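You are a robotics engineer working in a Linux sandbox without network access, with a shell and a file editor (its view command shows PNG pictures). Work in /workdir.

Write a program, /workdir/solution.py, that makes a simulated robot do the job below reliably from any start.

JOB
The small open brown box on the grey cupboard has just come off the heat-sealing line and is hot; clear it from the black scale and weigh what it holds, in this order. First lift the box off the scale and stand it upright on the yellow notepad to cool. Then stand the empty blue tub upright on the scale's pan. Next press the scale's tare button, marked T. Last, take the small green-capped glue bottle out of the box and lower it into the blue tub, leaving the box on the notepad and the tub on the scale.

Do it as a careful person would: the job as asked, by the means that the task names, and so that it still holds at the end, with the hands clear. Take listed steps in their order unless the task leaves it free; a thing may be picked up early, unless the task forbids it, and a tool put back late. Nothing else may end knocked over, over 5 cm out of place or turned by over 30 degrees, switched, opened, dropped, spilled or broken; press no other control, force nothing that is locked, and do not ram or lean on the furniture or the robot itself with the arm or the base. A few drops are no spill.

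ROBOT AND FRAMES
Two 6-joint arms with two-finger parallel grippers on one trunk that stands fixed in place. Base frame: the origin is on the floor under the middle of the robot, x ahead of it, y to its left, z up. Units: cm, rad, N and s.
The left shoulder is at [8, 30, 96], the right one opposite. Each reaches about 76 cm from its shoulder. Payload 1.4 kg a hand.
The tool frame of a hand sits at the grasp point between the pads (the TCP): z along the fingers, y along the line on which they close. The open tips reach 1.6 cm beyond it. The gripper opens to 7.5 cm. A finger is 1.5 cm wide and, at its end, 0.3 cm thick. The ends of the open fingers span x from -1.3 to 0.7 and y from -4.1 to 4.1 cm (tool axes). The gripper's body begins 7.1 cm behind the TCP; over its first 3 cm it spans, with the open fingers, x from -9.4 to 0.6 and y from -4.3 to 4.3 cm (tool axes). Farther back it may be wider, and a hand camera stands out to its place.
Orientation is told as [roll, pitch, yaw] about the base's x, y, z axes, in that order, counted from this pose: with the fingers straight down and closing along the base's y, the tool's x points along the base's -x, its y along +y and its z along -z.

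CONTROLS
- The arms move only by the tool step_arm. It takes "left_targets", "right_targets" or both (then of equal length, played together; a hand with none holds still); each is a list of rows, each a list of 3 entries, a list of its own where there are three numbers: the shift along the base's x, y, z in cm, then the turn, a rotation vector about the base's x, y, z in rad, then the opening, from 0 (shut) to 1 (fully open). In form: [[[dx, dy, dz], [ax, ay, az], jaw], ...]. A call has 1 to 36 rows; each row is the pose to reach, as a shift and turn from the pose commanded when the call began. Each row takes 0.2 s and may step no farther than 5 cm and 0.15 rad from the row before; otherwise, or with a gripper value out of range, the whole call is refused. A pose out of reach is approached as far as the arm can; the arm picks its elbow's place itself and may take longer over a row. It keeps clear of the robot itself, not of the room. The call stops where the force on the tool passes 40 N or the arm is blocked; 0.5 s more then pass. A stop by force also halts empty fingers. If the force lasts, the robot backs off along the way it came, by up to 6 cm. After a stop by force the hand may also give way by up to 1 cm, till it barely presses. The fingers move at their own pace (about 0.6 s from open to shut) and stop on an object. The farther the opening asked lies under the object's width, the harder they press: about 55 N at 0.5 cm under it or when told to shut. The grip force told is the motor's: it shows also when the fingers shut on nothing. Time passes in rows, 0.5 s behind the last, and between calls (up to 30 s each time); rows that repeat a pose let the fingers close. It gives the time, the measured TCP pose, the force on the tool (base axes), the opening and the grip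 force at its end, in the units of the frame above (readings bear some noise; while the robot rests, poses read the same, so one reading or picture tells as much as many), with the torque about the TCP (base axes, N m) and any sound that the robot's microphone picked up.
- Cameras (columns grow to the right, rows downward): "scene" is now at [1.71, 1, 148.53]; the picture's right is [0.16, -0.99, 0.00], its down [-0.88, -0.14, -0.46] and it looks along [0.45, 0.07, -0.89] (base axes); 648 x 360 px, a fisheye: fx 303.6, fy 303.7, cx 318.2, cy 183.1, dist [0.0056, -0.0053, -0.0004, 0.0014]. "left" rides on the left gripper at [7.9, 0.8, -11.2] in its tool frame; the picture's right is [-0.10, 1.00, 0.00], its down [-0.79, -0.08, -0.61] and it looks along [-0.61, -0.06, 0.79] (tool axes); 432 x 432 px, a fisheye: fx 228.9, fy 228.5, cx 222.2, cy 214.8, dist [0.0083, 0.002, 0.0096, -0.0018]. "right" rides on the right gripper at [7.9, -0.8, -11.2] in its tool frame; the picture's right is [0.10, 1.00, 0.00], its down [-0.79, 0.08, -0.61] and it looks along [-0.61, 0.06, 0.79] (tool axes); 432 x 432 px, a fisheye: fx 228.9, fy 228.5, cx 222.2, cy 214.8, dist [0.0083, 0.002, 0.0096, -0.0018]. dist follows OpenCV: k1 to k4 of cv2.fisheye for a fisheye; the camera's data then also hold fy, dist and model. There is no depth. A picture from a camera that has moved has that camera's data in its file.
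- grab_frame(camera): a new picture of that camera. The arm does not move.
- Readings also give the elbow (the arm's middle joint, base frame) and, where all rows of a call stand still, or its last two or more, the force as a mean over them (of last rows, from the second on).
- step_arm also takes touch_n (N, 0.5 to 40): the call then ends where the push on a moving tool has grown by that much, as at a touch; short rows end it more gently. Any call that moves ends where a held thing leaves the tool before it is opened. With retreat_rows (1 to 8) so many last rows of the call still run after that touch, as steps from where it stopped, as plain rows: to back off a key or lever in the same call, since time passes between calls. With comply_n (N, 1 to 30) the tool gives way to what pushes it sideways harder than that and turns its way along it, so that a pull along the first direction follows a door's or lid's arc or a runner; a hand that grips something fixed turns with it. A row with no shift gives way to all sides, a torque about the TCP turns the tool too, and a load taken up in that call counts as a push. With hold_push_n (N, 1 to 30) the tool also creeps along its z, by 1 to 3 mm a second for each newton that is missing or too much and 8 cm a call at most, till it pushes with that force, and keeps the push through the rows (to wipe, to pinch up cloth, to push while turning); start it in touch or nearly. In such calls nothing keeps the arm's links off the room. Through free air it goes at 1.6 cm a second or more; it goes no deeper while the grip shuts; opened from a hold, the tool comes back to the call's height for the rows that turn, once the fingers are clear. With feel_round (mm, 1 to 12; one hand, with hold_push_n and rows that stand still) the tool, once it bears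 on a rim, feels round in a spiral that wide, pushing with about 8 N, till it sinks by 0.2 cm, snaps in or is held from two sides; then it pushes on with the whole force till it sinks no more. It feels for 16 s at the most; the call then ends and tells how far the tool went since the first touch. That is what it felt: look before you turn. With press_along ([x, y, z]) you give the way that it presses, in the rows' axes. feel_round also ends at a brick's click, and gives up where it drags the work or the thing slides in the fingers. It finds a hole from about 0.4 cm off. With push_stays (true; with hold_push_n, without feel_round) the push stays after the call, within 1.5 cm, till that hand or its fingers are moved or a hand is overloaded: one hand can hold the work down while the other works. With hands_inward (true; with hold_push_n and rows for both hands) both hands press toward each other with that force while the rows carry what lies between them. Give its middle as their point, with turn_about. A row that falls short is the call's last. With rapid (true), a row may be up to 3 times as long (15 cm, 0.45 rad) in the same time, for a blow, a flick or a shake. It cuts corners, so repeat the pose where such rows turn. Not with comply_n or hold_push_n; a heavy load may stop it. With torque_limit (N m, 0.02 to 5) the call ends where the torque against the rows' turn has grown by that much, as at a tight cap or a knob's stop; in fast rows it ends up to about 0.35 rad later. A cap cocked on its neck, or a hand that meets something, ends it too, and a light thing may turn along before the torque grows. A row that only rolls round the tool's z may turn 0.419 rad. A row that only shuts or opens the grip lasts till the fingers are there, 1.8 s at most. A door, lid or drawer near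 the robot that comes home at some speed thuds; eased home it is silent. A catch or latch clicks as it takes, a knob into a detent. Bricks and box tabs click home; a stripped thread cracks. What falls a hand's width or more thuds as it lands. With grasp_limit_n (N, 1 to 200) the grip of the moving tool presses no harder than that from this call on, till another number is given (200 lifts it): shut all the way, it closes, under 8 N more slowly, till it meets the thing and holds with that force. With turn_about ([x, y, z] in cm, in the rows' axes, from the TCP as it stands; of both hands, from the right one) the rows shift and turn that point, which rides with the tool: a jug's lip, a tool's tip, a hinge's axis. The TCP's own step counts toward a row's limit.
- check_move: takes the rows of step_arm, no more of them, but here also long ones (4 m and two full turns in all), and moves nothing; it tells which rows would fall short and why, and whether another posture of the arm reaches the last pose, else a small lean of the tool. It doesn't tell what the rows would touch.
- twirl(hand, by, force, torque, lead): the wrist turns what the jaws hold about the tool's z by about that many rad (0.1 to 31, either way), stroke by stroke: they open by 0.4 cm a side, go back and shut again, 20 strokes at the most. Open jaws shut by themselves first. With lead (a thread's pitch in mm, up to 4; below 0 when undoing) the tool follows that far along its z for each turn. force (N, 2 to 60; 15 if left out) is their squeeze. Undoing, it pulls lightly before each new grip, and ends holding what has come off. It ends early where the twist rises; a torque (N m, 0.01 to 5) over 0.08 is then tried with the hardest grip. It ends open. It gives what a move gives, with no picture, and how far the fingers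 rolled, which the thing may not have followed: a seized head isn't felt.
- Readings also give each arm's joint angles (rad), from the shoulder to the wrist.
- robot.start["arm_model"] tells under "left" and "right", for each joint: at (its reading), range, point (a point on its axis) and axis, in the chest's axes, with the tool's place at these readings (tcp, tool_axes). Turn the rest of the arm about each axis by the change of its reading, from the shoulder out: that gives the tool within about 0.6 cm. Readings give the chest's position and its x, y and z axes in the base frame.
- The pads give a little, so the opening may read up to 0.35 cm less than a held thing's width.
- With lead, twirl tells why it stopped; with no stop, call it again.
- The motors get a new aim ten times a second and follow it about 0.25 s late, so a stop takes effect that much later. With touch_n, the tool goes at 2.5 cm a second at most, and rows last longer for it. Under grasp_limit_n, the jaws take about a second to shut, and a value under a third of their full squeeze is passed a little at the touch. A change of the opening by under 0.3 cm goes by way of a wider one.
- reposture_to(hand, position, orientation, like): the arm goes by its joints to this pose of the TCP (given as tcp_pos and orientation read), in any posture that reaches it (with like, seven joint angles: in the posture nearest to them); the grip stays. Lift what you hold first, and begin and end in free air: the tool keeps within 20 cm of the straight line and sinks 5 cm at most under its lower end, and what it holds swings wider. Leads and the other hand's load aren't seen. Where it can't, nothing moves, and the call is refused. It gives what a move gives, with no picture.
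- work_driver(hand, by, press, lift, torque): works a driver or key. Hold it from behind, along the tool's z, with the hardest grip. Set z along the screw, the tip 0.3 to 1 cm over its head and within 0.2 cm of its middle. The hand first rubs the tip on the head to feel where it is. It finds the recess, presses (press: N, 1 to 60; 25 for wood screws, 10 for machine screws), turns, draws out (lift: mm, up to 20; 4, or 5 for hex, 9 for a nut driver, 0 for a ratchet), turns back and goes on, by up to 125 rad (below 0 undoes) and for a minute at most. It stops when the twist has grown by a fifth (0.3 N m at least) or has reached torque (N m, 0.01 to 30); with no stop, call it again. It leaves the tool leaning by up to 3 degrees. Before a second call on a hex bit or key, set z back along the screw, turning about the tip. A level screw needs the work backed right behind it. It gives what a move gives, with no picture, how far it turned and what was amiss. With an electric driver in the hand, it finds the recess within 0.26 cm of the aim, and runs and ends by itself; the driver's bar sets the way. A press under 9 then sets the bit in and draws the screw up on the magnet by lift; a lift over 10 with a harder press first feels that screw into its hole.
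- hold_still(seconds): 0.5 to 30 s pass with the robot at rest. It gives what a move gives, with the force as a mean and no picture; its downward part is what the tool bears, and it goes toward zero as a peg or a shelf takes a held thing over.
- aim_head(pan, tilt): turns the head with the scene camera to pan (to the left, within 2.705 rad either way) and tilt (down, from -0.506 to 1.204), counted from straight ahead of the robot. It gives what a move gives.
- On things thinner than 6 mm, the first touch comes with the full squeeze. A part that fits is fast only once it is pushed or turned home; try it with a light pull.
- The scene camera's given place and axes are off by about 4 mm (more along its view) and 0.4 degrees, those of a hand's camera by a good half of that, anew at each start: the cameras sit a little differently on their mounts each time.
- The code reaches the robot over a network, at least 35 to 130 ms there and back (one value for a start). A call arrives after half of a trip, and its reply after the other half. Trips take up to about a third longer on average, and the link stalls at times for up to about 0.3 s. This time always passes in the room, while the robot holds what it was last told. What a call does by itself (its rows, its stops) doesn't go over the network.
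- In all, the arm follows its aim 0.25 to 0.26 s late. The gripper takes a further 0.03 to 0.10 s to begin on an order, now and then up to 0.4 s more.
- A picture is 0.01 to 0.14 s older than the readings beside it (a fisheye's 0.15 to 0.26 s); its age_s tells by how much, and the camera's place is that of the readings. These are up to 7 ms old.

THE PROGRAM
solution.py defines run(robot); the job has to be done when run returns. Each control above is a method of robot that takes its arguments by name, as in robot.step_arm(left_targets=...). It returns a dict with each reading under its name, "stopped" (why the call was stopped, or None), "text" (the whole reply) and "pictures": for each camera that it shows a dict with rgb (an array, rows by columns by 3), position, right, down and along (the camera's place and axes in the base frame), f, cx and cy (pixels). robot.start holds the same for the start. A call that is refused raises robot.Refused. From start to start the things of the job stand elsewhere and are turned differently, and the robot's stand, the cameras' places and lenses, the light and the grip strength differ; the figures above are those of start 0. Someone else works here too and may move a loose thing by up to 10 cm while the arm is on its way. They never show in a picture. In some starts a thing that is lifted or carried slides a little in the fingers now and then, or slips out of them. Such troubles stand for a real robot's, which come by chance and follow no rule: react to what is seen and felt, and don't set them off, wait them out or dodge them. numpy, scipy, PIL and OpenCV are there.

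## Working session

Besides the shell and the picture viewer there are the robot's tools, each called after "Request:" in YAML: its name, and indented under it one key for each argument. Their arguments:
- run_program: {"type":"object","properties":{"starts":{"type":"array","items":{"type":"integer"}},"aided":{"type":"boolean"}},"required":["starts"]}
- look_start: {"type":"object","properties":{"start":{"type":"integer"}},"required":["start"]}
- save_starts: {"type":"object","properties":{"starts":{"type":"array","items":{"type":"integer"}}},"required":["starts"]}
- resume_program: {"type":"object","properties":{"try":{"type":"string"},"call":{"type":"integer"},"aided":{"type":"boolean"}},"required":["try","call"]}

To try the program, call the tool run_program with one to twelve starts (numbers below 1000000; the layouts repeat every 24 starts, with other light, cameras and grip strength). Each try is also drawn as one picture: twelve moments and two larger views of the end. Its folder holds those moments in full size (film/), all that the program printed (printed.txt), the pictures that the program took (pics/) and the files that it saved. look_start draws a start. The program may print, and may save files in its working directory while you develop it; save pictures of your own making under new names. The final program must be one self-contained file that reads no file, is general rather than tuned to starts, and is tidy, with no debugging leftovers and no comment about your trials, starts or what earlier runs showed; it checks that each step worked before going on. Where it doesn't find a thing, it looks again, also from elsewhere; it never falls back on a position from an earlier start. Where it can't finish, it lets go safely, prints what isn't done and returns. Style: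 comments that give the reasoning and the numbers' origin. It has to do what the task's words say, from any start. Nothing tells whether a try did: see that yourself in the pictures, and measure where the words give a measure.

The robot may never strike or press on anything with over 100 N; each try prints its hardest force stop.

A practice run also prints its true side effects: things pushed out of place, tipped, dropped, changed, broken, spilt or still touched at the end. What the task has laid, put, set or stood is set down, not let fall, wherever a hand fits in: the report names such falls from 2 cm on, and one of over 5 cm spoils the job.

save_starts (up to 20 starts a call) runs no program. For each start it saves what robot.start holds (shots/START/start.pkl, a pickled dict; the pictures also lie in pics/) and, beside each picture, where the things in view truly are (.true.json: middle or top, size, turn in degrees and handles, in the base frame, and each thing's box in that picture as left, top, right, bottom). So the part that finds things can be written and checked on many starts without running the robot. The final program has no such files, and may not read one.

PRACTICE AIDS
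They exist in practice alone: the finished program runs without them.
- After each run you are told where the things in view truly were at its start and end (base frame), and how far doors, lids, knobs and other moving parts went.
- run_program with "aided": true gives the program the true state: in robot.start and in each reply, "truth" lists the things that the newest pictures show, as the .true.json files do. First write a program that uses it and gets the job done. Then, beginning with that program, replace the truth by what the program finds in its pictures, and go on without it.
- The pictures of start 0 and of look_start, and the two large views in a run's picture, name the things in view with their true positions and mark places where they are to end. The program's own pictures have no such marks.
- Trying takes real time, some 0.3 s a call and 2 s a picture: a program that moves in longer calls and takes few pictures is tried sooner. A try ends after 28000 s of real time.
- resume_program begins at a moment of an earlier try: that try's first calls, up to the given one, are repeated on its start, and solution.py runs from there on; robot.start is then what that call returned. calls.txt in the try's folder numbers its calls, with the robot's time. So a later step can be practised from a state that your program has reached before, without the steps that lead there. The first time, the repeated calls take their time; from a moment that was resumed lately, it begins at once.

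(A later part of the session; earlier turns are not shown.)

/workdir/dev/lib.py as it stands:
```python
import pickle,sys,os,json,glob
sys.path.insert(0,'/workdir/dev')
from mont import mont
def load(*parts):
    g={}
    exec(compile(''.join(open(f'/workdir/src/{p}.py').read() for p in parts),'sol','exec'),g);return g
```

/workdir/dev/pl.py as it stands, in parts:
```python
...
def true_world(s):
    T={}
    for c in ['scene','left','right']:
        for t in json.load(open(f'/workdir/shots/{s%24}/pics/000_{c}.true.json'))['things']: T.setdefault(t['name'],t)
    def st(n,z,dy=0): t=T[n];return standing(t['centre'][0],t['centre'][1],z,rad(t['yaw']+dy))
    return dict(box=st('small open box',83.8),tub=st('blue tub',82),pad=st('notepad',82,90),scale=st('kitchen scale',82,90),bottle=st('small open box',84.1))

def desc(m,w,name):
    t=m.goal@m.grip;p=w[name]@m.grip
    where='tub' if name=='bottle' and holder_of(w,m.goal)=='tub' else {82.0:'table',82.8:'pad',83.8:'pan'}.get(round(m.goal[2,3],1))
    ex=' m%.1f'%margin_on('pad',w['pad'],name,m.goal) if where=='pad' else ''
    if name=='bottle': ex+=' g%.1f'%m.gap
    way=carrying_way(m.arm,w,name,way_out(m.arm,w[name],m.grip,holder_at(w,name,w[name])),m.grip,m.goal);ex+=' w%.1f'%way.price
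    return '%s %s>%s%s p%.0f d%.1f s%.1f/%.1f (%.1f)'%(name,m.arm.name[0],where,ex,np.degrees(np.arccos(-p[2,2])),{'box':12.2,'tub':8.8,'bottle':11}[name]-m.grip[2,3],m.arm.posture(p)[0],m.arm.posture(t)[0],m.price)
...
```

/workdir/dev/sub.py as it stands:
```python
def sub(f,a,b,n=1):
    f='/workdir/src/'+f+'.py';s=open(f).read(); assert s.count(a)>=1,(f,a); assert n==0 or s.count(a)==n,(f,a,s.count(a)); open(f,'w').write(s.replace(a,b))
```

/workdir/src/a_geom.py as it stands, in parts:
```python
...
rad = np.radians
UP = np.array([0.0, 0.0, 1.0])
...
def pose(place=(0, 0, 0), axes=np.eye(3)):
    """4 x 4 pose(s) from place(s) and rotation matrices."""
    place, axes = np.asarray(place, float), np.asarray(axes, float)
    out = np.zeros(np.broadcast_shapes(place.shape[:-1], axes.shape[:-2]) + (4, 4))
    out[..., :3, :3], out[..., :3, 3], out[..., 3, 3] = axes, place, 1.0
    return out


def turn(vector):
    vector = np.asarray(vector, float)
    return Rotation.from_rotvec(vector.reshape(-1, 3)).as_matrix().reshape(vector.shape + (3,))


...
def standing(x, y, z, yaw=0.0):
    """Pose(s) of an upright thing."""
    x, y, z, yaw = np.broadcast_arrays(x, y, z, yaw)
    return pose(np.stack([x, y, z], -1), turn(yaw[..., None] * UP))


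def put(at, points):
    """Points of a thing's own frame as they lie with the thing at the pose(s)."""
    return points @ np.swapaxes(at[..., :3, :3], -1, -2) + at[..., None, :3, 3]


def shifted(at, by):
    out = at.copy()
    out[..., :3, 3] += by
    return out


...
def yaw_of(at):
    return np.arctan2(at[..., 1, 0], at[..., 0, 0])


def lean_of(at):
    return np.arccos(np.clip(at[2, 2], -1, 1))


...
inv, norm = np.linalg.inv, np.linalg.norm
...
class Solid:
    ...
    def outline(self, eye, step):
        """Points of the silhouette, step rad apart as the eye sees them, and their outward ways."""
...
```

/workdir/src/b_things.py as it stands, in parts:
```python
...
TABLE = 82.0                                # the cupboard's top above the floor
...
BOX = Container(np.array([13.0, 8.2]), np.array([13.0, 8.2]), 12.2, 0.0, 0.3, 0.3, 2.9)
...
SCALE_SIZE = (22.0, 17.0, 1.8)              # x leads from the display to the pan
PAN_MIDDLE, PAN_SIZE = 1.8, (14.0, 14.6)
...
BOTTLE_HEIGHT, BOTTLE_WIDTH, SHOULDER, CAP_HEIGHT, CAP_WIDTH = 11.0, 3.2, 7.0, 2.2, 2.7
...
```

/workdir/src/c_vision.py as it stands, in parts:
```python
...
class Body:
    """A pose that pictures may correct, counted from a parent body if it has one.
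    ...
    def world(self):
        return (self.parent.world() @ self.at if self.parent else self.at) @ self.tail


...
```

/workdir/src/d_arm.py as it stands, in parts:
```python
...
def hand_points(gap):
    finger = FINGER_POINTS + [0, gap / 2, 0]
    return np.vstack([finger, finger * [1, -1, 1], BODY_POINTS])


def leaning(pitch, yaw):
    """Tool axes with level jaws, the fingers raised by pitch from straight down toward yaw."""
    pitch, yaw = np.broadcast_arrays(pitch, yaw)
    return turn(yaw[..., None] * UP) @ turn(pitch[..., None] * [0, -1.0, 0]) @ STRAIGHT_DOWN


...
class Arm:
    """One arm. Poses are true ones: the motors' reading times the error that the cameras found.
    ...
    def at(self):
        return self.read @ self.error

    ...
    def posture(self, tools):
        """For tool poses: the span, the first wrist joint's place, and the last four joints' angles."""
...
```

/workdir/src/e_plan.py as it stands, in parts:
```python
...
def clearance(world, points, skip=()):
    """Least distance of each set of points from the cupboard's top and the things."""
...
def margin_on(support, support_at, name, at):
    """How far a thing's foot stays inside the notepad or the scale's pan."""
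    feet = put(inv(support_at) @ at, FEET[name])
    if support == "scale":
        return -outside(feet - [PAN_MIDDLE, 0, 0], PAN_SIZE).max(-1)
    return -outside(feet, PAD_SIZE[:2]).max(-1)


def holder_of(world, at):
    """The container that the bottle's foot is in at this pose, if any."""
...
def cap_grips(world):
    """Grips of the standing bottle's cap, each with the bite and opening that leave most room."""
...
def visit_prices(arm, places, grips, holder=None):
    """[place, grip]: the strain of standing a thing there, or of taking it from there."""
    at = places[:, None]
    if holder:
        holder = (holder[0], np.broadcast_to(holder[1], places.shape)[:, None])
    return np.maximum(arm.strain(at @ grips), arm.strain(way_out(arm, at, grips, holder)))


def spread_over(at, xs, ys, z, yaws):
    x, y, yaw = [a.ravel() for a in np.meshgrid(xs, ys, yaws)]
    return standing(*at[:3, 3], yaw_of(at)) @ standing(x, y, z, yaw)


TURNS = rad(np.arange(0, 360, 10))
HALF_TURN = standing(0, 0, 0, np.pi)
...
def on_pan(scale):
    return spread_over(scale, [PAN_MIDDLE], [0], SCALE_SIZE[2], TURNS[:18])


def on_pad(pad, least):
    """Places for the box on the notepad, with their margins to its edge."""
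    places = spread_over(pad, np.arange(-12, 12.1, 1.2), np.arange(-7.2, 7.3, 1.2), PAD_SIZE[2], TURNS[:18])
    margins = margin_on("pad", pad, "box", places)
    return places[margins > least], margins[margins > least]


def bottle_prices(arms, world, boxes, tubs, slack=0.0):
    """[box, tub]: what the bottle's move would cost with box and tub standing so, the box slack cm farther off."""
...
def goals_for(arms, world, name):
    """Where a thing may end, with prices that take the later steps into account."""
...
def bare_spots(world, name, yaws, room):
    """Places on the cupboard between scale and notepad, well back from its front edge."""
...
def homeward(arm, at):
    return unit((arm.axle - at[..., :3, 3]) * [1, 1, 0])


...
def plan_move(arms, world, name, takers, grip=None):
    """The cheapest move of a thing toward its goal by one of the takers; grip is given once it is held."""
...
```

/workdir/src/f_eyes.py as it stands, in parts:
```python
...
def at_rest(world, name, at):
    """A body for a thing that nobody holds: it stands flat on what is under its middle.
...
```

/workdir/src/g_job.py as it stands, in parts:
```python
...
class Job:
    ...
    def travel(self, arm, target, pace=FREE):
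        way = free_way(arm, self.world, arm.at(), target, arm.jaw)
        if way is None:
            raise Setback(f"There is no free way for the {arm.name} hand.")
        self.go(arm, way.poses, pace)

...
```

```bash
cd /workdir/dev && export OMP_NUM_THREADS=1 && rm -rf ../src_old1 ../src_old2 && cp -r ../src ../src_old4 && cat > /tmp/e3.py <<'EOF'
import sys; sys.path.insert(0,'/workdir/dev')
from sub import sub
sub('b_things','''
SHAPES = {
''','''CAP_MIDDLE = np.array([[0, 0, BOTTLE_HEIGHT - CAP_HEIGHT / 2]])
# A bottle that tips in the box is caught between the long walls, 7.6 cm apart; here x leads across them.
TIPPED = pose([-2.53, 0, 0.91], turn([0, rad(28), 0]))

SHAPES = {
''')
sub('f_eyes','''        holder, yaw = holder_of(world, at), 0.0
        if holder:
''','''        holder, yaw = holder_of(world, at), 0.0
        if holder:
            along, across, _ = put(inv(world[holder]) @ at, CAP_MIDDLE)[0]
            if holder == "box" and abs(across) > 1.3:       # only a tipped one has its cap so near a wall
                tipped = world["box"] @ standing(along, 0, 0, np.sign(across) * np.pi / 2) @ TIPPED
                return Body(tipped, [0.5, 0.5, 0.05, 0, 0, 0])
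''')
sub('c_vision','''solid.outline(own_eye, 2.5 * pixel)''','''solid.outline(own_eye, (1.6 if name == "cap" else 2.5) * pixel)''')
sub('g_job','''        self.world = scene.world()
''','''        self.world = scene.world()
        if "bottle" in self.world and "bottle" not in scene.carried:
            self.world["bottle"] = at_rest(self.world, "bottle", self.world["bottle"]).at
''')
sub('e_plan','''    axes = leaning(*rad(leans).T)
''','''    axes = leaning(*(rad(leans) + [lean_of(world["bottle"]), 0]).T)
''')
sub('e_plan','''            room = clearance(world, put(world["bottle"] @ grips, hand_points(gap)), ("bottle",))
''','''            span = np.linspace([0.7, -gap / 2, 1.0], [0.7, gap / 2, 1.0], 16)      # no wall may get between the jaws
            room = clearance(world, put(world["bottle"] @ grips, np.vstack([hand_points(gap), span])), ("bottle",))
''')
sub('e_plan','''        for gap in (3.4, 3.8, 4.2, 5.0):''','''        for gap in (5.0, 4.2, 3.8, 3.4):''')
sub('e_plan','''            better = prices < best.prices
''','''            better = prices < best.prices - 0.01
''')
sub('e_plan','''    foot, tools = (inv(frame) @ at)[..., :3, 3], inv(frame) @ at @ grips
''','''    inside = inv(frame) @ at
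    righted = standing(inside[..., 0, 3], 0, np.maximum(inside[..., 2, 3], 4.5), yaw_of(inside))
    inside = np.where(is_tipped(inside)[..., None, None], righted, inside)
    foot, tools = inside[..., :3, 3], inside @ grips
''')
sub('e_plan','''if that is not enough, tipped toward the arm.
''','''if that is not enough, tilted toward the arm.
    A tipped one starts its way turned upright, so high that the flatter fingers clear the rim.
''')
sub('e_plan','''def way_out(''','''def is_tipped(at):
    return at[..., 2, 2] < np.cos(rad(20))


def way_out(''')
sub('e_plan','''    inside = inv(world["box"]) @ world["bottle"]
    if holder_of(world, world["bottle"]) != "box" or lean_of(inside) > rad(8):
        return np.zeros((len(boxes), len(tubs)))
    # The grips face along the box's +x, so each box is looked at from its nearer end.
    box = standing(0, 0, TABLE)
    grips = cap_grips({"box": box, "bottle": box @ pose([0, 0, BOX.floor])})
    boxes = np.where(boxes[:, :1, :1] < 0, boxes @ HALF_TURN, boxes)
''','''    inside = inv(world["box"]) @ world["bottle"]
    if not is_tipped(inside):
        # The grips face along the box's +x, so each box is looked at from its nearer end.
        inside, boxes = pose([0, 0, BOX.floor]), np.where(boxes[:, :1, :1] < 0, boxes @ HALF_TURN, boxes)
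    box = standing(0, 0, TABLE, -yaw_of(inside))
    grips = cap_grips({"box": box, "bottle": box @ inside})
    if holder_of(world, world["bottle"]) != "box" or not len(grips.poses):
        return np.zeros((len(boxes), len(tubs)))
''')
sub('e_plan','''visit_prices(arm, shifted(far, BOX.floor * UP), grips.poses, ("box", far))''','''visit_prices(arm, far @ inside, grips.poses, ("box", far))''')
sub('e_plan','''        places = on_pan(world["scale"])
        prices = (np.minimum(bottle_prices(arms, world, world["box"][None], places)[0], 20)
                  + np.maximum(1.3 - margin_on("scale", world["scale"], name, places), 0))
    else:
        places, margins = on_pad(world["pad"], 0.6)
        prices = (0.25 * np.maximum(4.0 - margins, 0) ** 2
                  + 0.1 * norm(places[:, :2, 3] - world["pad"][:2, 3], axis=1)
                  + np.minimum(bottle_prices(arms, world, places, on_pan(world["scale"])[::3], 0.7).min(1), 40))
    return np.vstack([places, places @ HALF_TURN]), np.tile(prices, 2)
''','''        places = on_pan(world["scale"], TURNS)
        return places, (np.minimum(bottle_prices(arms, world, world["box"][None], places)[0], 20)
                        + np.maximum(1.3 - margin_on("scale", world["scale"], name, places), 0))
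    places, margins = on_pad(world["pad"], 0.6, TURNS)
    later = bottle_prices(arms, world, places, on_pan(world["scale"], TURNS[:18:3]), 0.7).min(1)
    return places, (np.minimum(later, 40) + 0.25 * np.maximum(4.0 - margins, 0) ** 2
                    + 0.1 * norm(places[:, :2, 3] - world["pad"][:2, 3], axis=1))
''')
sub('e_plan','''def on_pan(scale):
    return spread_over(scale, [PAN_MIDDLE], [0], SCALE_SIZE[2], TURNS[:18])''','''def on_pan(scale, yaws):
    return spread_over(scale, [PAN_MIDDLE], [0], SCALE_SIZE[2], yaws)''')
sub('e_plan','''def on_pad(pad, least):''','''def on_pad(pad, least, yaws):''')
sub('e_plan','''PAD_SIZE[2], TURNS[:18])
    margins''','''PAD_SIZE[2], yaws)
    margins''')
sub('e_plan','''on_pad(world["pad"], -2.0)''','''on_pad(world["pad"], -2.0, TURNS[:18])''')
sub('g_job','''on_pan(world["scale"])[:1], 0.2)''','''on_pan(world["scale"], [0]), 0.2)''')
sub('e_plan','''                            found.append((grips[k], c.pinch, shallow + 0.15 * lever))
''','''                            found.append((grips[k], c.pinch, shallow + 0.15 * lever + 8 * lengthwise))
''')
sub('e_plan','''        slant = np.arctan(''','''        # A jolt throws the bottle across the pinched wall: over the box's length it would fall flat.
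        lengthwise = name == "box" and axis == 0
        slant = np.arctan(''')
EOF
python3 /tmp/e3.py && cat > pl2.py <<'EOF'
from pl import *
arms=[Arm('left'),Arm('right')]
def solve(w,names):
    out=[]
    for name in names:
        for k in range(4):
            if name=='box' and margin_on('pad',w['pad'],name,w['box'])>-.3 and np.isfinite(bottle_prices(arms,w,w['box'][None],on_pan(w['scale'],[0]),.2)).all(): break
            m=plan_move(arms,w,name,arms)
            if m is None: out.append(name+' NONE');break
            out.append(desc(m,w,name)+(' SHORT' if name=='box' and abs(m.grip[0,3])>6 else ''))
            if name=='box': w['bottle']=m.goal@inv(w['box'])@w['bottle']
            w[name]=m.goal
            if {'box':lambda:0,'tub':lambda:m.goal[2,3]>83.7,'bottle':lambda:holder_of(w,m.goal)=='tub'}[name](): break
    return ' | '.join(out)
for s in map(int,sys.argv[1:]):
    w=true_world(s);t=time.time();print(s,solve(w,['box']),'%.0fs'%(time.time()-t),flush=True)
    for side in (1,-1):
        v=dict(w);v['bottle']=v['box']@standing(0.3,0,0,side*np.pi/2)@TIPPED
        print('    ',side,solve(v,['box','tub','bottle']),flush=True)
EOF
(python3 pl2.py 0 1 2 3 4 5 6 7 8 9 10 11 > r0.txt 2>&1 & python3 pl2.py 12 13 14 15 16 17 18 19 20 21 22 23 > r1.txt 2>&1; wait; cat r0.txt r1.txt | sed -e 's/ w[0-9.]*//g; s/| tub [^|]*//' )
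```

```text
0 box l>pad m2.8 p68 d0.6 s39.6/48.5 (11.6) 2s
     1 tub l>pan p64 d0.6 s49.7/40.5 (7.0) | bottle r>tub g5.0 p56 d1.2 s40.2/49.2 (3.0)
     -1 box r>pad m1.2 p44 d2.0 s43.1/46.3 (18.9) SHORT | box r>pad m3.2 p52 d2.0 s45.5/46.4 (3.7) | bottle r>tub g5.0 p56 d1.2 s47.2/49.2 (3.3)
1 box l>pan p52 d1.4 s43.9/46.4 (15.2) | box r>pad m5.3 p68 d0.6 s48.2/37.0 (9.6) 6s
     1 box r>pad m2.8 p56 d2.0 s42.8/46.1 (2.8) | bottle r>tub g5.0 p56 d1.2 s47.3/45.3 (2.7)
     -1 box r>pad m3.2 p48 d2.0 s45.3/46.3 (2.8) | bottle r>tub g5.0 p56 d1.2 s46.8/45.3 (2.7)
2 box l>pad m1.0 p60 d1.4 s39.5/47.8 (10.7) 2s
     1 box r>pad m2.7 p68 d1.4 s45.6/47.3 (8.7) | bottle r>tub g3.4 p63 d0.6 s47.6/50.2 (6.9)
     -1 box r>pad m3.2 p72 d0.6 s49.5/45.7 (11.0) | bottle r>tub g3.4 p63 d0.6 s47.4/50.2 (6.7)
3 box l>pad m1.0 p72 d0.6 s41.9/49.7 (19.7) 3s
     1 box r>pad m0.8 p72 d1.0 s45.5/49.3 (15.8) | bottle r>tub g4.2 p67 d0.2 s50.0/50.3 (10.3)
     -1 box r>pad m0.8 p72 d1.0 s48.8/49.3 (17.3) | bottle r>tub g4.2 p67 d0.2 s49.9/50.3 (10.4)
4 box r>pad m4.4 p52 d1.4 s46.6/47.0 (4.2) 2s
     1 tub l>pan p60 d1.0 s47.7/47.6 (5.1) | bottle r>tub g5.0 p56 d1.2 s43.2/38.8 (2.1)
     -1 box r>pad m3.4 p44 d1.2 s48.4/46.8 (4.6) | bottle r>tub g5.0 p56 d1.2 s46.4/38.8 (2.4)
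5 box l>pad m2.4 p60 d1.4 s41.1/46.2 (7.1) 2s
     1 tub l>pan p48 d2.0 s47.1/45.4 (3.6) | bottle r>tub g5.0 p56 d1.2 s45.1/47.5 (2.7)
     -1 box r>pad m3.0 p64 d2.0 s44.4/46.3 (3.2) | bottle r>tub g5.0 p56 d1.2 s46.3/47.5 (2.4)
6 box r>pad m2.3 p60 d1.4 s44.8/46.9 (7.2) 2s
     1 box r>pad m1.5 p72 d1.0 s45.1/49.1 (13.0) | bottle r>tub g3.4 p64 d0.4 s49.9/37.7 (6.2)
     -1 box r>pad m0.8 p72 d0.6 s44.5/49.9 (12.7) | bottle r>tub g3.4 p60 d0.9 s49.2/38.4 (3.9)
7 box l>pad m2.9 p68 d0.6 s41.7/48.7 (11.3) 3s
     1 tub l>pan p60 d1.0 s48.4/46.5 (4.7) | bottle r>tub g5.0 p56 d1.2 s41.6/47.1 (2.3)
     -1 box r>pad m1.7 p44 d2.0 s44.7/46.1 (17.9) SHORT | box r>pad m3.7 p64 d2.0 s46.4/46.9 (3.1) | bottle r>tub g5.0 p56 d1.2 s45.6/47.1 (2.5)
8 box l>pad m2.2 p68 d0.6 s38.4/49.1 (12.9) 3s
     1 tub l>pan p68 d1.4 s47.5/41.9 (6.4) | bottle r>tub g3.4 p60 d0.9 s49.9/46.1 (5.2)
     -1 box r>pad m4.4 p64 d2.0 s45.6/47.7 (3.3) | bottle r>tub g5.0 p56 d1.2 s47.0/47.9 (2.6)
9 box l>pad m2.4 p64 d1.0 s38.8/47.8 (9.6) 3s
     1 box r>pad m2.9 p68 d1.4 s47.9/46.2 (6.7) | bottle r>tub g3.4 p60 d0.9 s48.5/48.9 (4.4)
     -1 box l>pad m0.5 p72 d1.0 s47.3/47.6 (13.9) | box r>pad m2.8 p64 d2.0 s47.3/46.6 (5.7) | bottle r>tub g3.4 p59 d0.9 s48.7/49.0 (3.9)
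10 box l>pad m1.7 p68 d0.6 s38.8/49.8 (13.5) 3s
     1 box r>pad m1.2 p68 d1.4 s44.6/47.4 (7.9) | bottle r>tub g3.4 p60 d0.9 s49.0/46.4 (4.1)
     -1 box r>pad m1.6 p72 d1.0 s47.5/48.5 (7.8) | bottle r>tub g3.4 p59 d0.9 s48.0/45.3 (3.0)
11 box l>pad m1.1 p72 d0.6 s37.9/49.8 (16.8) 3s
     1 box r>pad m1.2 p72 d1.0 s46.5/48.6 (11.4) | bottle r>tub g3.4 p64 d0.4 s49.5/45.7 (6.3)
     -1 box r>pad m1.3 p76 d0.4 s50.0/47.6 (13.7) | bottle r>tub g3.4 p60 d0.9 s48.3/47.5 (3.9)
12 box l>pad m1.2 p68 d0.6 s39.9/48.4 (13.3) 3s
     1 tub l>pan p60 d1.0 s48.4/41.8 (5.1) | bottle r>tub g5.0 p56 d1.2 s44.8/48.8 (2.7)
     -1 box r>pad m1.7 p48 d2.0 s45.3/45.4 (18.9) SHORT | box r>pad m4.4 p68 d1.4 s48.0/47.5 (4.3) | bottle r>tub g5.0 p56 d1.2 s47.3/48.8 (2.9)
13 box r>pad m3.4 p72 d0.6 s49.8/45.2 (12.8) 3s
     1 box r>pad m1.8 p68 d1.4 s47.2/46.7 (15.3) | box r>pad m1.8 p68 d1.4 s46.7/46.7 (15.1) | box r>pad m1.8 p68 d1.4 s46.7/46.7 (15.1) | box r>pad m1.8 p68 d1.4 s46.7/46.7 (15.1) | bottle NONE
     -1 box r>pad m0.8 p72 d1.0 s47.6/46.9 (9.3) | bottle r>tub g3.4 p60 d0.9 s49.2/45.3 (4.3)
14 box l>pad m2.8 p60 d1.4 s42.3/46.6 (6.6) 3s
     1 tub l>pan p68 d1.4 s49.7/38.3 (5.3) | bottle r>tub g5.0 p56 d1.2 s44.4/48.9 (2.8)
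     -1 box l>pad m2.4 p68 d1.4 s46.9/47.0 (5.7) | bottle l>tub g3.4 p59 d0.9 s48.8/34.0 (3.1)
15 box r>pad m6.4 p52 d1.4 s47.5/45.4 (5.0) 3s
     1 box r>pad m2.8 p64 d2.0 s43.6/47.1 (3.1) | bottle r>tub g5.0 p56 d1.2 s47.3/39.6 (2.3)
     -1 box r>pad m2.9 p56 d2.0 s46.3/46.1 (3.0) | bottle r>tub g5.0 p56 d1.2 s47.4/39.6 (2.3)
16 box r>pad m5.3 p56 d1.8 s47.1/37.9 (4.9) 3s
     1 box r>pad m3.0 p60 d2.0 s38.2/46.3 (2.5) | bottle r>tub g5.0 p56 d1.2 s42.5/40.0 (1.9)
     -1 box r>pad m3.2 p44 d2.0 s45.3/45.8 (2.4) | bottle r>tub g5.0 p56 d1.2 s45.7/40.0 (2.1)
17 box l>pan p48 d1.8 s44.7/46.7 (17.6) | box r>pad m4.0 p68 d0.6 s49.4/43.1 (11.8) 5s
     1 box r>pad m2.0 p68 d1.4 s44.8/48.2 (6.7) | bottle r>tub g3.4 p60 d0.9 s48.1/45.8 (4.2)
     -1 box r>pad m2.5 p68 d1.4 s46.2/48.2 (6.2) | bottle r>tub g3.4 p60 d0.9 s48.6/45.8 (4.3)
18 box l>pan p52 d1.4 s43.7/46.1 (16.3) | box r>pad m3.6 p68 d0.6 s48.5/45.4 (10.5) 5s
     1 box r>pad m1.7 p68 d1.4 s47.1/45.9 (7.3) | bottle r>tub g3.4 p60 d0.9 s49.2/46.0 (4.3)
     -1 box r>pad m2.4 p68 d1.4 s48.2/47.1 (6.5) | bottle r>tub g3.4 p60 d0.9 s47.8/46.0 (3.5)
19 box l>pad m2.4 p60 d1.4 s42.5/46.0 (6.8) 2s
     1 tub l>pan p64 d1.8 s47.1/42.0 (3.1) | bottle r>tub g5.0 p56 d1.2 s39.3/48.5 (2.8)
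     -1 box r>pad m2.9 p44 d1.2 s47.2/46.4 (4.8) | bottle r>tub g5.0 p56 d1.2 s45.4/48.5 (3.3)
20 box l>pad m2.0 p68 d0.6 s38.8/48.5 (11.8) 2s
     1 tub l>pan p52 d1.6 s47.7/44.1 (5.4) | bottle r>tub g3.4 p60 d0.9 s48.7/46.4 (4.1)
     -1 box r>pad m2.8 p60 d2.0 s46.4/45.7 (3.9) | bottle r>tub g5.0 p56 d1.2 s47.9/47.2 (2.5)
21 box l>pad m2.4 p68 d0.6 s38.0/49.5 (14.5) 3s
     1 box r>pad m0.8 p72 d1.0 s46.1/49.5 (12.8) | bottle r>tub g3.4 p64 d0.4 s49.4/46.4 (6.2)
     -1 box r>pad m1.6 p72 d1.0 s49.2/49.0 (11.0) | bottle r>tub g3.4 p60 d0.9 s49.6/48.3 (4.7)
22 box r>pad m3.0 p64 d1.0 s47.1/45.5 (6.8) 3s
     1 box r>pad m2.9 p64 d2.0 s47.1/47.0 (4.2) | bottle r>tub g3.4 p57 d1.2 s48.0/42.1 (2.9)
     -1 box r>pad m2.8 p64 d2.0 s45.8/46.2 (5.5) | bottle r>tub g3.4 p60 d0.9 s48.8/41.4 (3.9)
23 box l>table p48 d1.8 s44.1/45.7 (19.3) | box r>pad m4.0 p48 d1.8 s46.6/46.1 (8.9) 7s
     1 tub l>pan p48 d2.0 s46.1/45.0 (3.6) | bottle r>tub g5.0 p56 d1.2 s43.7/48.4 (3.1)
     -1 box r>pad m3.7 p72 d1.0 s48.5/45.9 (5.1) | bottle r>tub g5.0 p56 d1.2 s47.0/48.4 (2.9)
```

```bash
cd /workdir/dev && export OMP_NUM_THREADS=1 && cat > t6.py <<'EOF'
from pl import *
import pl
arms=[Arm('left'),Arm('right')]
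w=true_world(13);m=plan_move(arms,w,'box',arms);w['box']=m.goal;w['bottle']=w['box']@standing(0.3,0,0,np.pi/2)@TIPPED
G=plan_move.__globals__;cw=G['carrying_way']
def spy(arm,world,name,start,grip,goal):
    r=cw(arm,world,name,start,grip,goal);print('   ',arm.name,goal[:3,3].round(1),np.degrees(yaw_of(goal)).round(),grip[:3,3].round(1),np.round(arm.posture(start)[::2][0],1),np.round(arm.posture(start)[3:],2),np.round(arm.posture(goal@grip)[3:],2),r and r.price);return r
G['carrying_way']=spy
for k in range(2):
    print(w['box'][:3,3],np.degrees(yaw_of(w['box'])))
    g=goals_for(arms,w,'box');o=np.argsort(g[1])[:3];print(g[1][o],g[0][o,:3,3],np.degrees(yaw_of(g[0][o])),(g[1]<30).sum())
    m=plan_move(arms,w,'box',arms);print(desc(m,w,'box'));w['bottle']=m.goal@inv(w['box'])@w['bottle'];w['box']=m.goal
EOF
python3 t6.py
```

```text
[ 74.15 -23.35  82.8 ] -3.000000000000032
[3.57 3.68 3.84] [[ 70.91 -21.37  82.8 ]
 [ 70.64 -22.54  82.8 ]
 [ 71.18 -20.2   82.8 ]] [-103. -103. -103.] 169
    right [ 72.7 -24.2  82.8] -43.0 [ 0.5 -4.  11.2] 46.6 [-0.12 -0.11  0.04] [ 0.15 -0.91  0.43] 0.2118923502731434
    right [ 73.  -23.1  82.8] -53.0 [ 0.5 -4.  12.2] 44.7 [-0.37 -0.12  0.02] [ 0.14 -1.18  0.44] 0.3866225757190905
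    right [ 72.7 -24.2  82.8] 7.0 [ 0.5 -4.  10.8] 47.7 [ 0.02 -0.11  0.04] [-0.07  0.11 -0.04] 0.12272482043359392
    right [ 73.  -23.1  82.8] 7.0 [ 0.5 -4.  10.8] 47.7 [ 0.02 -0.11  0.04] [-0.06  0.09 -0.04] 0.10848453146490866
    right [ 72.4 -25.4  82.8] -3.0 [ 0.5 -4.  10.8] 47.7 [ 0.02 -0.11  0.04] [-0.11 -0.07  0.03] 0.17049844718999224
box r>pad m1.8 w0.1 p68 d1.4 s47.2/46.7 (15.3)
[ 72.98 -23.08  82.8 ] 6.999999999999978
[3.57 3.68 3.84] [[ 70.91 -21.37  82.8 ]
 [ 70.64 -22.54  82.8 ]
 [ 71.18 -20.2   82.8 ]] [-103. -103. -103.] 169
    right [ 72.7 -24.2  82.8] -43.0 [ 0.5 -4.  11.2] 46.1 [-0.14  0.09 -0.03] [ 0.15 -0.91  0.43] 0.1984883865247087
    right [ 73.  -23.1  82.8] -53.0 [ 0.5 -4.  12.2] 44.2 [-0.39  0.1  -0.02] [ 0.14 -1.18  0.44] 0.370541278954623
    right [ 72.4 -25.4  82.8] -3.0 [ 0.5 -4.  10.2] 48.3 [ 0.14  0.09 -0.04] [ 0.02 -0.07  0.03] 0.172164659275175
    right [ 72.7 -24.2  82.8] 7.0 [ 0.5 -4.  10.8] 47.2 [ 0.    0.09 -0.04] [-0.07  0.11 -0.04] 0.12600000000000006
    right [ 73.  -23.1  82.8] 7.0 [ 0.5 -4.  10.8] 47.2 [ 0.    0.09 -0.04] [-0.06  0.09 -0.04] 0.0
box r>pad m1.8 w0.0 p68 d1.4 s46.7/46.7 (15.1)
```

```bash
cd /workdir/dev && export OMP_NUM_THREADS=1 && cat > /tmp/e4.py <<'EOF'
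import sys; sys.path.insert(0,'/workdir/dev')
from sub import sub
sub('e_plan','''bare_spots(world, name, TURNS[:18], 1.5)''','''bare_spots(world, name, TURNS, 1.5)''')
sub('e_plan','''[-1.5, 0, 1.5], SCALE_SIZE[2], TURNS[:18])''','''[-1.5, 0, 1.5], SCALE_SIZE[2], TURNS)''')
sub('e_plan','''on_pad(world["pad"], -2.0, TURNS[:18])''','''on_pad(world["pad"], -2.0)''')
sub('e_plan','''on_pad(world["pad"], 0.6, TURNS)''','''on_pad(world["pad"], 0.6)''')
sub('e_plan','''def on_pad(pad, least, yaws):''','''def on_pad(pad, least):''')
sub('e_plan','''PAD_SIZE[2], yaws)
    margins''','''PAD_SIZE[2], TURNS)
    margins''')
sub('e_plan','''    yaws = TURNS if name == "bottle" else TURNS[::18]
''','''    yaws = TURNS if name == "bottle" else [0]
''')
sub('g_job','''        self.travel(arm, pose(place, leaning(rad(42), np.arctan2(*(target - place)[1::-1]) * 0.7)))
''','''        tool = pose(place, leaning(rad(42), np.arctan2(*(target - place)[1::-1]) * 0.7))
        self.travel(arm, shifted(tool, max(arm.posture(tool).span - 48, 0) * homeward(arm, tool)))
''')
EOF
python3 /tmp/e4.py; /usr/bin/time -v python3 pl2.py 13 23 2>&1 | grep -v '^\s[A-Z]' | sed -e 's/ w[0-9.]*//g; s/| tub [^|]*//'; /usr/bin/time -v python3 pl.py 23 2>&1 | grep 'Maximum res'; python3 - <<'EOF'
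from pl import *
for s in range(24):
    w=true_world(s);out=[]
    for arm in (Arm('left'),Arm('right')):
        target=w['scale'][:3,3];place = np.array([target[0] - 19, target[1] + np.clip(30 * arm.side - target[1], -16, 16), 107])
        tool = pose(place, leaning(rad(42), np.arctan2(*(target - place)[1::-1]) * 0.7));out.append(arm.posture(tool).span.round(1))
    print(s,*out,end=' | ')
EOF
```

```text
bash: line 193: /usr/bin/time: No such file or directory
0 40.3 47.5 | 1 40.4 44.4 | 2 39.6 50.7 | 3 43.3 50.6 | 4 41.9 40.4 | 5 40.7 45.3 | 6 41.7 40.5 | 7 40.6 44.9 | 8 40.7 45.6 | 9 40.2 47.6 | 10 40.6 44.9 | 11 40.7 45.8 | 12 40.3 47.1 | 13 40.4 44.1 | 14 40.3 47.2 | 15 41.4 40.7 | 16 41.2 40.8 | 17 40.7 45.3 | 18 40.5 44.7 | 19 40.4 46.9 | 20 40.6 45.0 | 21 40.5 46.4 | 22 40.5 41.8 | 23 40.5 46.6 | 
```

```bash
cd /workdir; wc -l src/*; cat src/a_geom* src/b_things*
```

```text
  136 src/a_geom.py
   94 src/b_things.py
  184 src/c_vision.py
  153 src/d_arm.py
  360 src/e_plan.py
   38 src/explore1.py
  249 src/f_eyes.py
  464 src/g_job.py
  127 src/z_dev.py
 1805 total
import contextlib
import itertools
from collections import namedtuple

import cv2
import numpy as np
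from scipy.spatial import ConvexHull
from scipy.spatial.transform import Rotation

rad = np.radians
UP = np.array([0.0, 0.0, 1.0])


# ------------------------------------------------------------------ geometry

def pose(place=(0, 0, 0), axes=np.eye(3)):
    """4 x 4 pose(s) from place(s) and rotation matrices."""
    place, axes = np.asarray(place, float), np.asarray(axes, float)
    out = np.zeros(np.broadcast_shapes(place.shape[:-1], axes.shape[:-2]) + (4, 4))
    out[..., :3, :3], out[..., :3, 3], out[..., 3, 3] = axes, place, 1.0
    return out


def turn(vector):
    vector = np.asarray(vector, float)
    return Rotation.from_rotvec(vector.reshape(-1, 3)).as_matrix().reshape(vector.shape + (3,))


def turn_of(axes):
    return Rotation.from_matrix(axes).as_rotvec()


def standing(x, y, z, yaw=0.0):
    """Pose(s) of an upright thing."""
    x, y, z, yaw = np.broadcast_arrays(x, y, z, yaw)
    return pose(np.stack([x, y, z], -1), turn(yaw[..., None] * UP))


def put(at, points):
    """Points of a thing's own frame as they lie with the thing at the pose(s)."""
    return points @ np.swapaxes(at[..., :3, :3], -1, -2) + at[..., None, :3, 3]


def shifted(at, by):
    out = at.copy()
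    out[..., :3, 3] += by
    return out


def nudged(at, change):
    """The pose shifted by change[:3] and turned about its own origin by change[3:]."""
    return pose(at[:3, 3] + change[:3], turn(change[3:]) @ at[:3, :3])


def change_between(old, new):
    return np.r_[new[:3, 3] - old[:3, 3], turn_of(new[:3, :3] @ old[:3, :3].T)]


def yaw_of(at):
    return np.arctan2(at[..., 1, 0], at[..., 0, 0])


def lean_of(at):
    return np.arccos(np.clip(at[2, 2], -1, 1))


def unit(v):
    return v / np.maximum(np.linalg.norm(v, axis=-1, keepdims=True), 1e-9)


inv, norm = np.linalg.inv, np.linalg.norm


def ring(length, width, corner, z, middle=(0, 0)):
    """Outline of a level rectangle with rounded corners."""
    points = []
    for quarter, (sx, sy) in enumerate([(1, 1), (-1, 1), (-1, -1), (1, -1)]):
        for a in (quarter + np.linspace(0, 1, 6 if corner else 1)) * np.pi / 2:
            points.append([middle[0] + sx * (length / 2 - corner) + corner * np.cos(a),
                           middle[1] + sy * (width / 2 - corner) + corner * np.sin(a), z])
    return np.unique(np.round(points, 6), axis=0)


def disc(diameter, z, middle=(0, 0)):
    return ring(diameter, diameter, diameter / 2, z, middle)


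def block(x, y, z):
    return np.array([[a, b, c] for a in x for b in y for c in z], float)


class Solid:
    """The convex hull of some points: for outlines, hiding and clearances."""

    def __init__(self, *points):
        hull = ConvexHull(np.vstack(points))
        self.corners = hull.points[hull.vertices]
        self.faces = hull.equations
        self.planes = np.unique(np.round(self.faces, 5), axis=0)
        edges = [(i, j, np.delete(hull.simplices[i], k))
                 for i, near in enumerate(hull.neighbors) for k, j in enumerate(near) if i < j]
        self.sides = np.array([e[:2] for e in edges])
        self.ends = hull.points[np.array([e[2] for e in edges])]

    def gap(self, points):
        """Distance from the solid (a little short off its edges), negative inside."""
        return (points @ self.planes[:, :3].T + self.planes[:, 3]).max(-1)

    def crossings(self, eye, points, margin=0.0):
        """For the lines from the eye to the points: at what share each enters and leaves each plane."""
        start = self.planes[:, :3] @ eye + self.planes[:, 3] - margin
        rate = (points - eye) @ self.planes[:, :3].T
        cut = -start / np.where(np.abs(rate) < 1e-9, 1e-9, rate)
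        return np.where(rate < 0, cut, 0), np.where(rate >= 0, cut, 1)

    def hides(self, eye, points, margin):
        """Which lines of sight from the eye to the points cross the solid grown by margin."""
        enter, leave = self.crossings(eye, points, margin)
        return (enter.max(1) < np.minimum(leave.min(1), 1)) & (self.gap(eye) > margin)

    def normals_seen(self, eye, points):
        return self.planes[self.crossings(eye, points)[0].argmax(1), :3]

    def outline(self, eye, step):
        """Points of the silhouette, step rad apart as the eye sees them, and their outward ways."""
        facing = self.faces[:, :3] @ eye + self.faces[:, 3] > 0
        a, b = np.swapaxes(self.ends[facing[self.sides[:, 0]] != facing[self.sides[:, 1]]], 0, 1)
        if not len(a):
            return np.zeros((0, 3)), np.zeros((0, 3))
        out = unit(np.cross(a - eye, b - eye))
        out *= np.sign(((a - self.corners.mean(0)) * out).sum(1))[:, None]
        arcs = norm(unit(a - eye) - unit(b - eye), axis=1)
        marks = np.arange(step / 2, arcs.sum(), step)
        edge = np.searchsorted(np.cumsum(arcs), marks)
        share = ((np.cumsum(arcs)[edge] - marks) / arcs[edge])[:, None]
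        return a[edge] * share + b[edge] * (1 - share), out[edge]


# ------------------------------------------------------------------ the things
# Shapes in cm, measured on the things themselves. Each frame sits in the middle of the
# thing's foot, with x along its long side.

TABLE = 82.0                                # the cupboard's top above the floor
# Open containers: rim (length, width), foot, height, corner radius, wall and floor thickness.
Container = namedtuple("Container", "rim foot height corner wall floor pinch")
BOX = Container(np.array([13.0, 8.2]), np.array([13.0, 8.2]), 12.2, 0.0, 0.3, 0.3, 2.9)
TUB = Container(np.array([12.9, 7.7]), np.array([11.25, 6.42]), 8.8, 1.0, 0.5, 0.4, 3.8)
CONTAINERS = {"box": BOX, "tub": TUB}
PAD_SIZE = (29.7, 21.0, 0.8)
SCALE_SIZE = (22.0, 17.0, 1.8)              # x leads from the display to the pan
PAN_MIDDLE, PAN_SIZE = 1.8, (14.0, 14.6)
BUTTON = np.array([-8.6, -5.5, 2.1])        # top of the T key
DISPLAY = np.array([-8.7, 0.0, 1.9])
DISPLAY_SIZE = (2.5, 6.05)
BOTTLE_HEIGHT, BOTTLE_WIDTH, SHOULDER, CAP_HEIGHT, CAP_WIDTH = 11.0, 3.2, 7.0, 2.2, 2.7
CAP_MIDDLE = np.array([[0, 0, BOTTLE_HEIGHT - CAP_HEIGHT / 2]])
# A bottle that tips in the box is caught between the long walls, 7.6 cm apart; here x leads across them.
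TIPPED = pose([-2.53, 0, 0.91], turn([0, rad(28), 0]))

SHAPES = {
    "box": Solid(ring(*BOX.foot, 0, 0), ring(*BOX.rim, 0, BOX.height)),
    "tub": Solid(ring(10.35, 5.5, 0.3, 0), ring(*TUB.foot + 0.1, 0.8, 0.5),
                 ring(*TUB.rim, TUB.corner, TUB.height)),
    "pad": Solid(ring(*PAD_SIZE[:2], 0, 0), ring(*PAD_SIZE[:2], 0, PAD_SIZE[2])),
    "scale": Solid(ring(*SCALE_SIZE[:2], 2.0, 1.4), ring(*SCALE_SIZE[:2], 2.0, SCALE_SIZE[2])),
    "display": Solid(*(ring(*DISPLAY_SIZE, 0, DISPLAY[2] - d, DISPLAY) for d in (0, 0.02))),
    "bottle": Solid(disc(BOTTLE_WIDTH, 0), disc(BOTTLE_WIDTH, BOTTLE_HEIGHT - CAP_HEIGHT - 0.6),
                    disc(CAP_WIDTH, BOTTLE_HEIGHT)),
    "cap": Solid(disc(CAP_WIDTH, BOTTLE_HEIGHT - CAP_HEIGHT), disc(CAP_WIDTH, BOTTLE_HEIGHT)),
    "flask": Solid(disc(BOTTLE_WIDTH - 0.6, 0), disc(BOTTLE_WIDTH, 0.3), disc(BOTTLE_WIDTH, SHOULDER + 0.1)),
}
PARTS = {"scale": ("scale", "display"), "pad": ("pad",), "box": ("box",), "tub": ("tub",), "bottle": ("cap", "flask")}


def walls_of(c):
    rims = [block([-l / 2, l / 2], [-w / 2, w / 2], [z]) for (l, w), z in ((c.foot, 0), (c.rim, c.height))]
    return [Solid(*(rim[[a, b]] * shrink for rim in rims for shrink in (1, [0.96, 0.96, 1])))
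            for a, b in ((0, 1), (1, 3), (3, 2), (2, 0))]


TIPS = {"left tip": 1, "right tip": -1}
SHAPES.update({name: Solid(np.vstack([block([0.7], [0, 0.24], [1.42]), block([-0.5], [0, 0.24], [1.5]),
                                      block([0.7, -3.15], [0, 0.89], [-2])]) * [1, side, 1]) for name, side in TIPS.items()})
SCREENS = {name: walls_of(CONTAINERS[name]) if name in CONTAINERS else [solid] for name, solid in SHAPES.items()}
SCREENS["pad"].append(Solid(block([12.0, 15.5], [-10.5, 10.5], [0, PAD_SIZE[2]])))     # around its red binding
# A thing has no outline before these either, which are too like it in colour.
BACKDROPS = {"flask": SCREENS["box"] + SCREENS["pad"], "box": SCREENS["pad"][1:]}


def outside(points, size, corner=0.0):
    """Level distance of points from a rounded rectangle about the origin, negative inside."""
    over = np.abs(points[..., :2]) - (np.asarray(size) / 2 - corner)
    return norm(np.maximum(over, 0), axis=-1) + np.minimum(over.max(-1), 0) - corner


def gap_to(name, points):
    """Distance of points, given in a thing's frame, from the thing; containers are hollow."""
    z = points[..., 2]
    if name in CONTAINERS:
        c = CONTAINERS[name]
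        size = c.foot + (c.rim - c.foot) * np.clip(z / c.height, 0, 1)[..., None]
        aside = outside(points, size, c.corner)
        aside = np.where(z < c.floor - 0.2, aside, np.abs(aside + c.wall / 2) - c.wall / 2)
        above = np.maximum(z - c.height, -z)
    elif name == "bottle":
        width = np.where(z > BOTTLE_HEIGHT - CAP_HEIGHT, CAP_WIDTH, BOTTLE_WIDTH)
        aside, above = norm(points[..., :2], axis=-1) - width / 2, np.maximum(z - BOTTLE_HEIGHT, -z)
    else:
        size = PAD_SIZE if name == "pad" else SCALE_SIZE
        aside, above = outside(points, size[:2]), z - size[2]
    return np.hypot(np.maximum(aside, 0), np.maximum(above, 0)) + np.minimum(np.maximum(aside, above), 0)


def along_edges(corners, edges, step):
    return np.vstack([np.linspace(corners[a], corners[b], int(norm(corners[a] - corners[b]) / step) + 2)
                      for a, b in edges])


def skin(name):
    """Points all over a thing that can be carried, to test where it fits."""
    if name == "bottle":
        return np.vstack([disc(BOTTLE_WIDTH, z)[::2] for z in np.arange(0, BOTTLE_HEIGHT + 0.1, 1.0)])
    c = CONTAINERS[name]
    loops = [block([-l / 2, l / 2], [-w / 2, w / 2], [z])
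             for z in np.linspace(0, c.height, 5) for l, w in [c.foot + (c.rim - c.foot) * z / c.height]]
    return np.vstack([along_edges(loop, [(0, 1), (1, 3), (3, 2), (2, 0)], 1.5) for loop in loops])


SKINS = {name: skin(name) for name in ("box", "tub", "bottle")}
FEET = {name: points[points[:, 2] == 0] for name, points in SKINS.items()}
```

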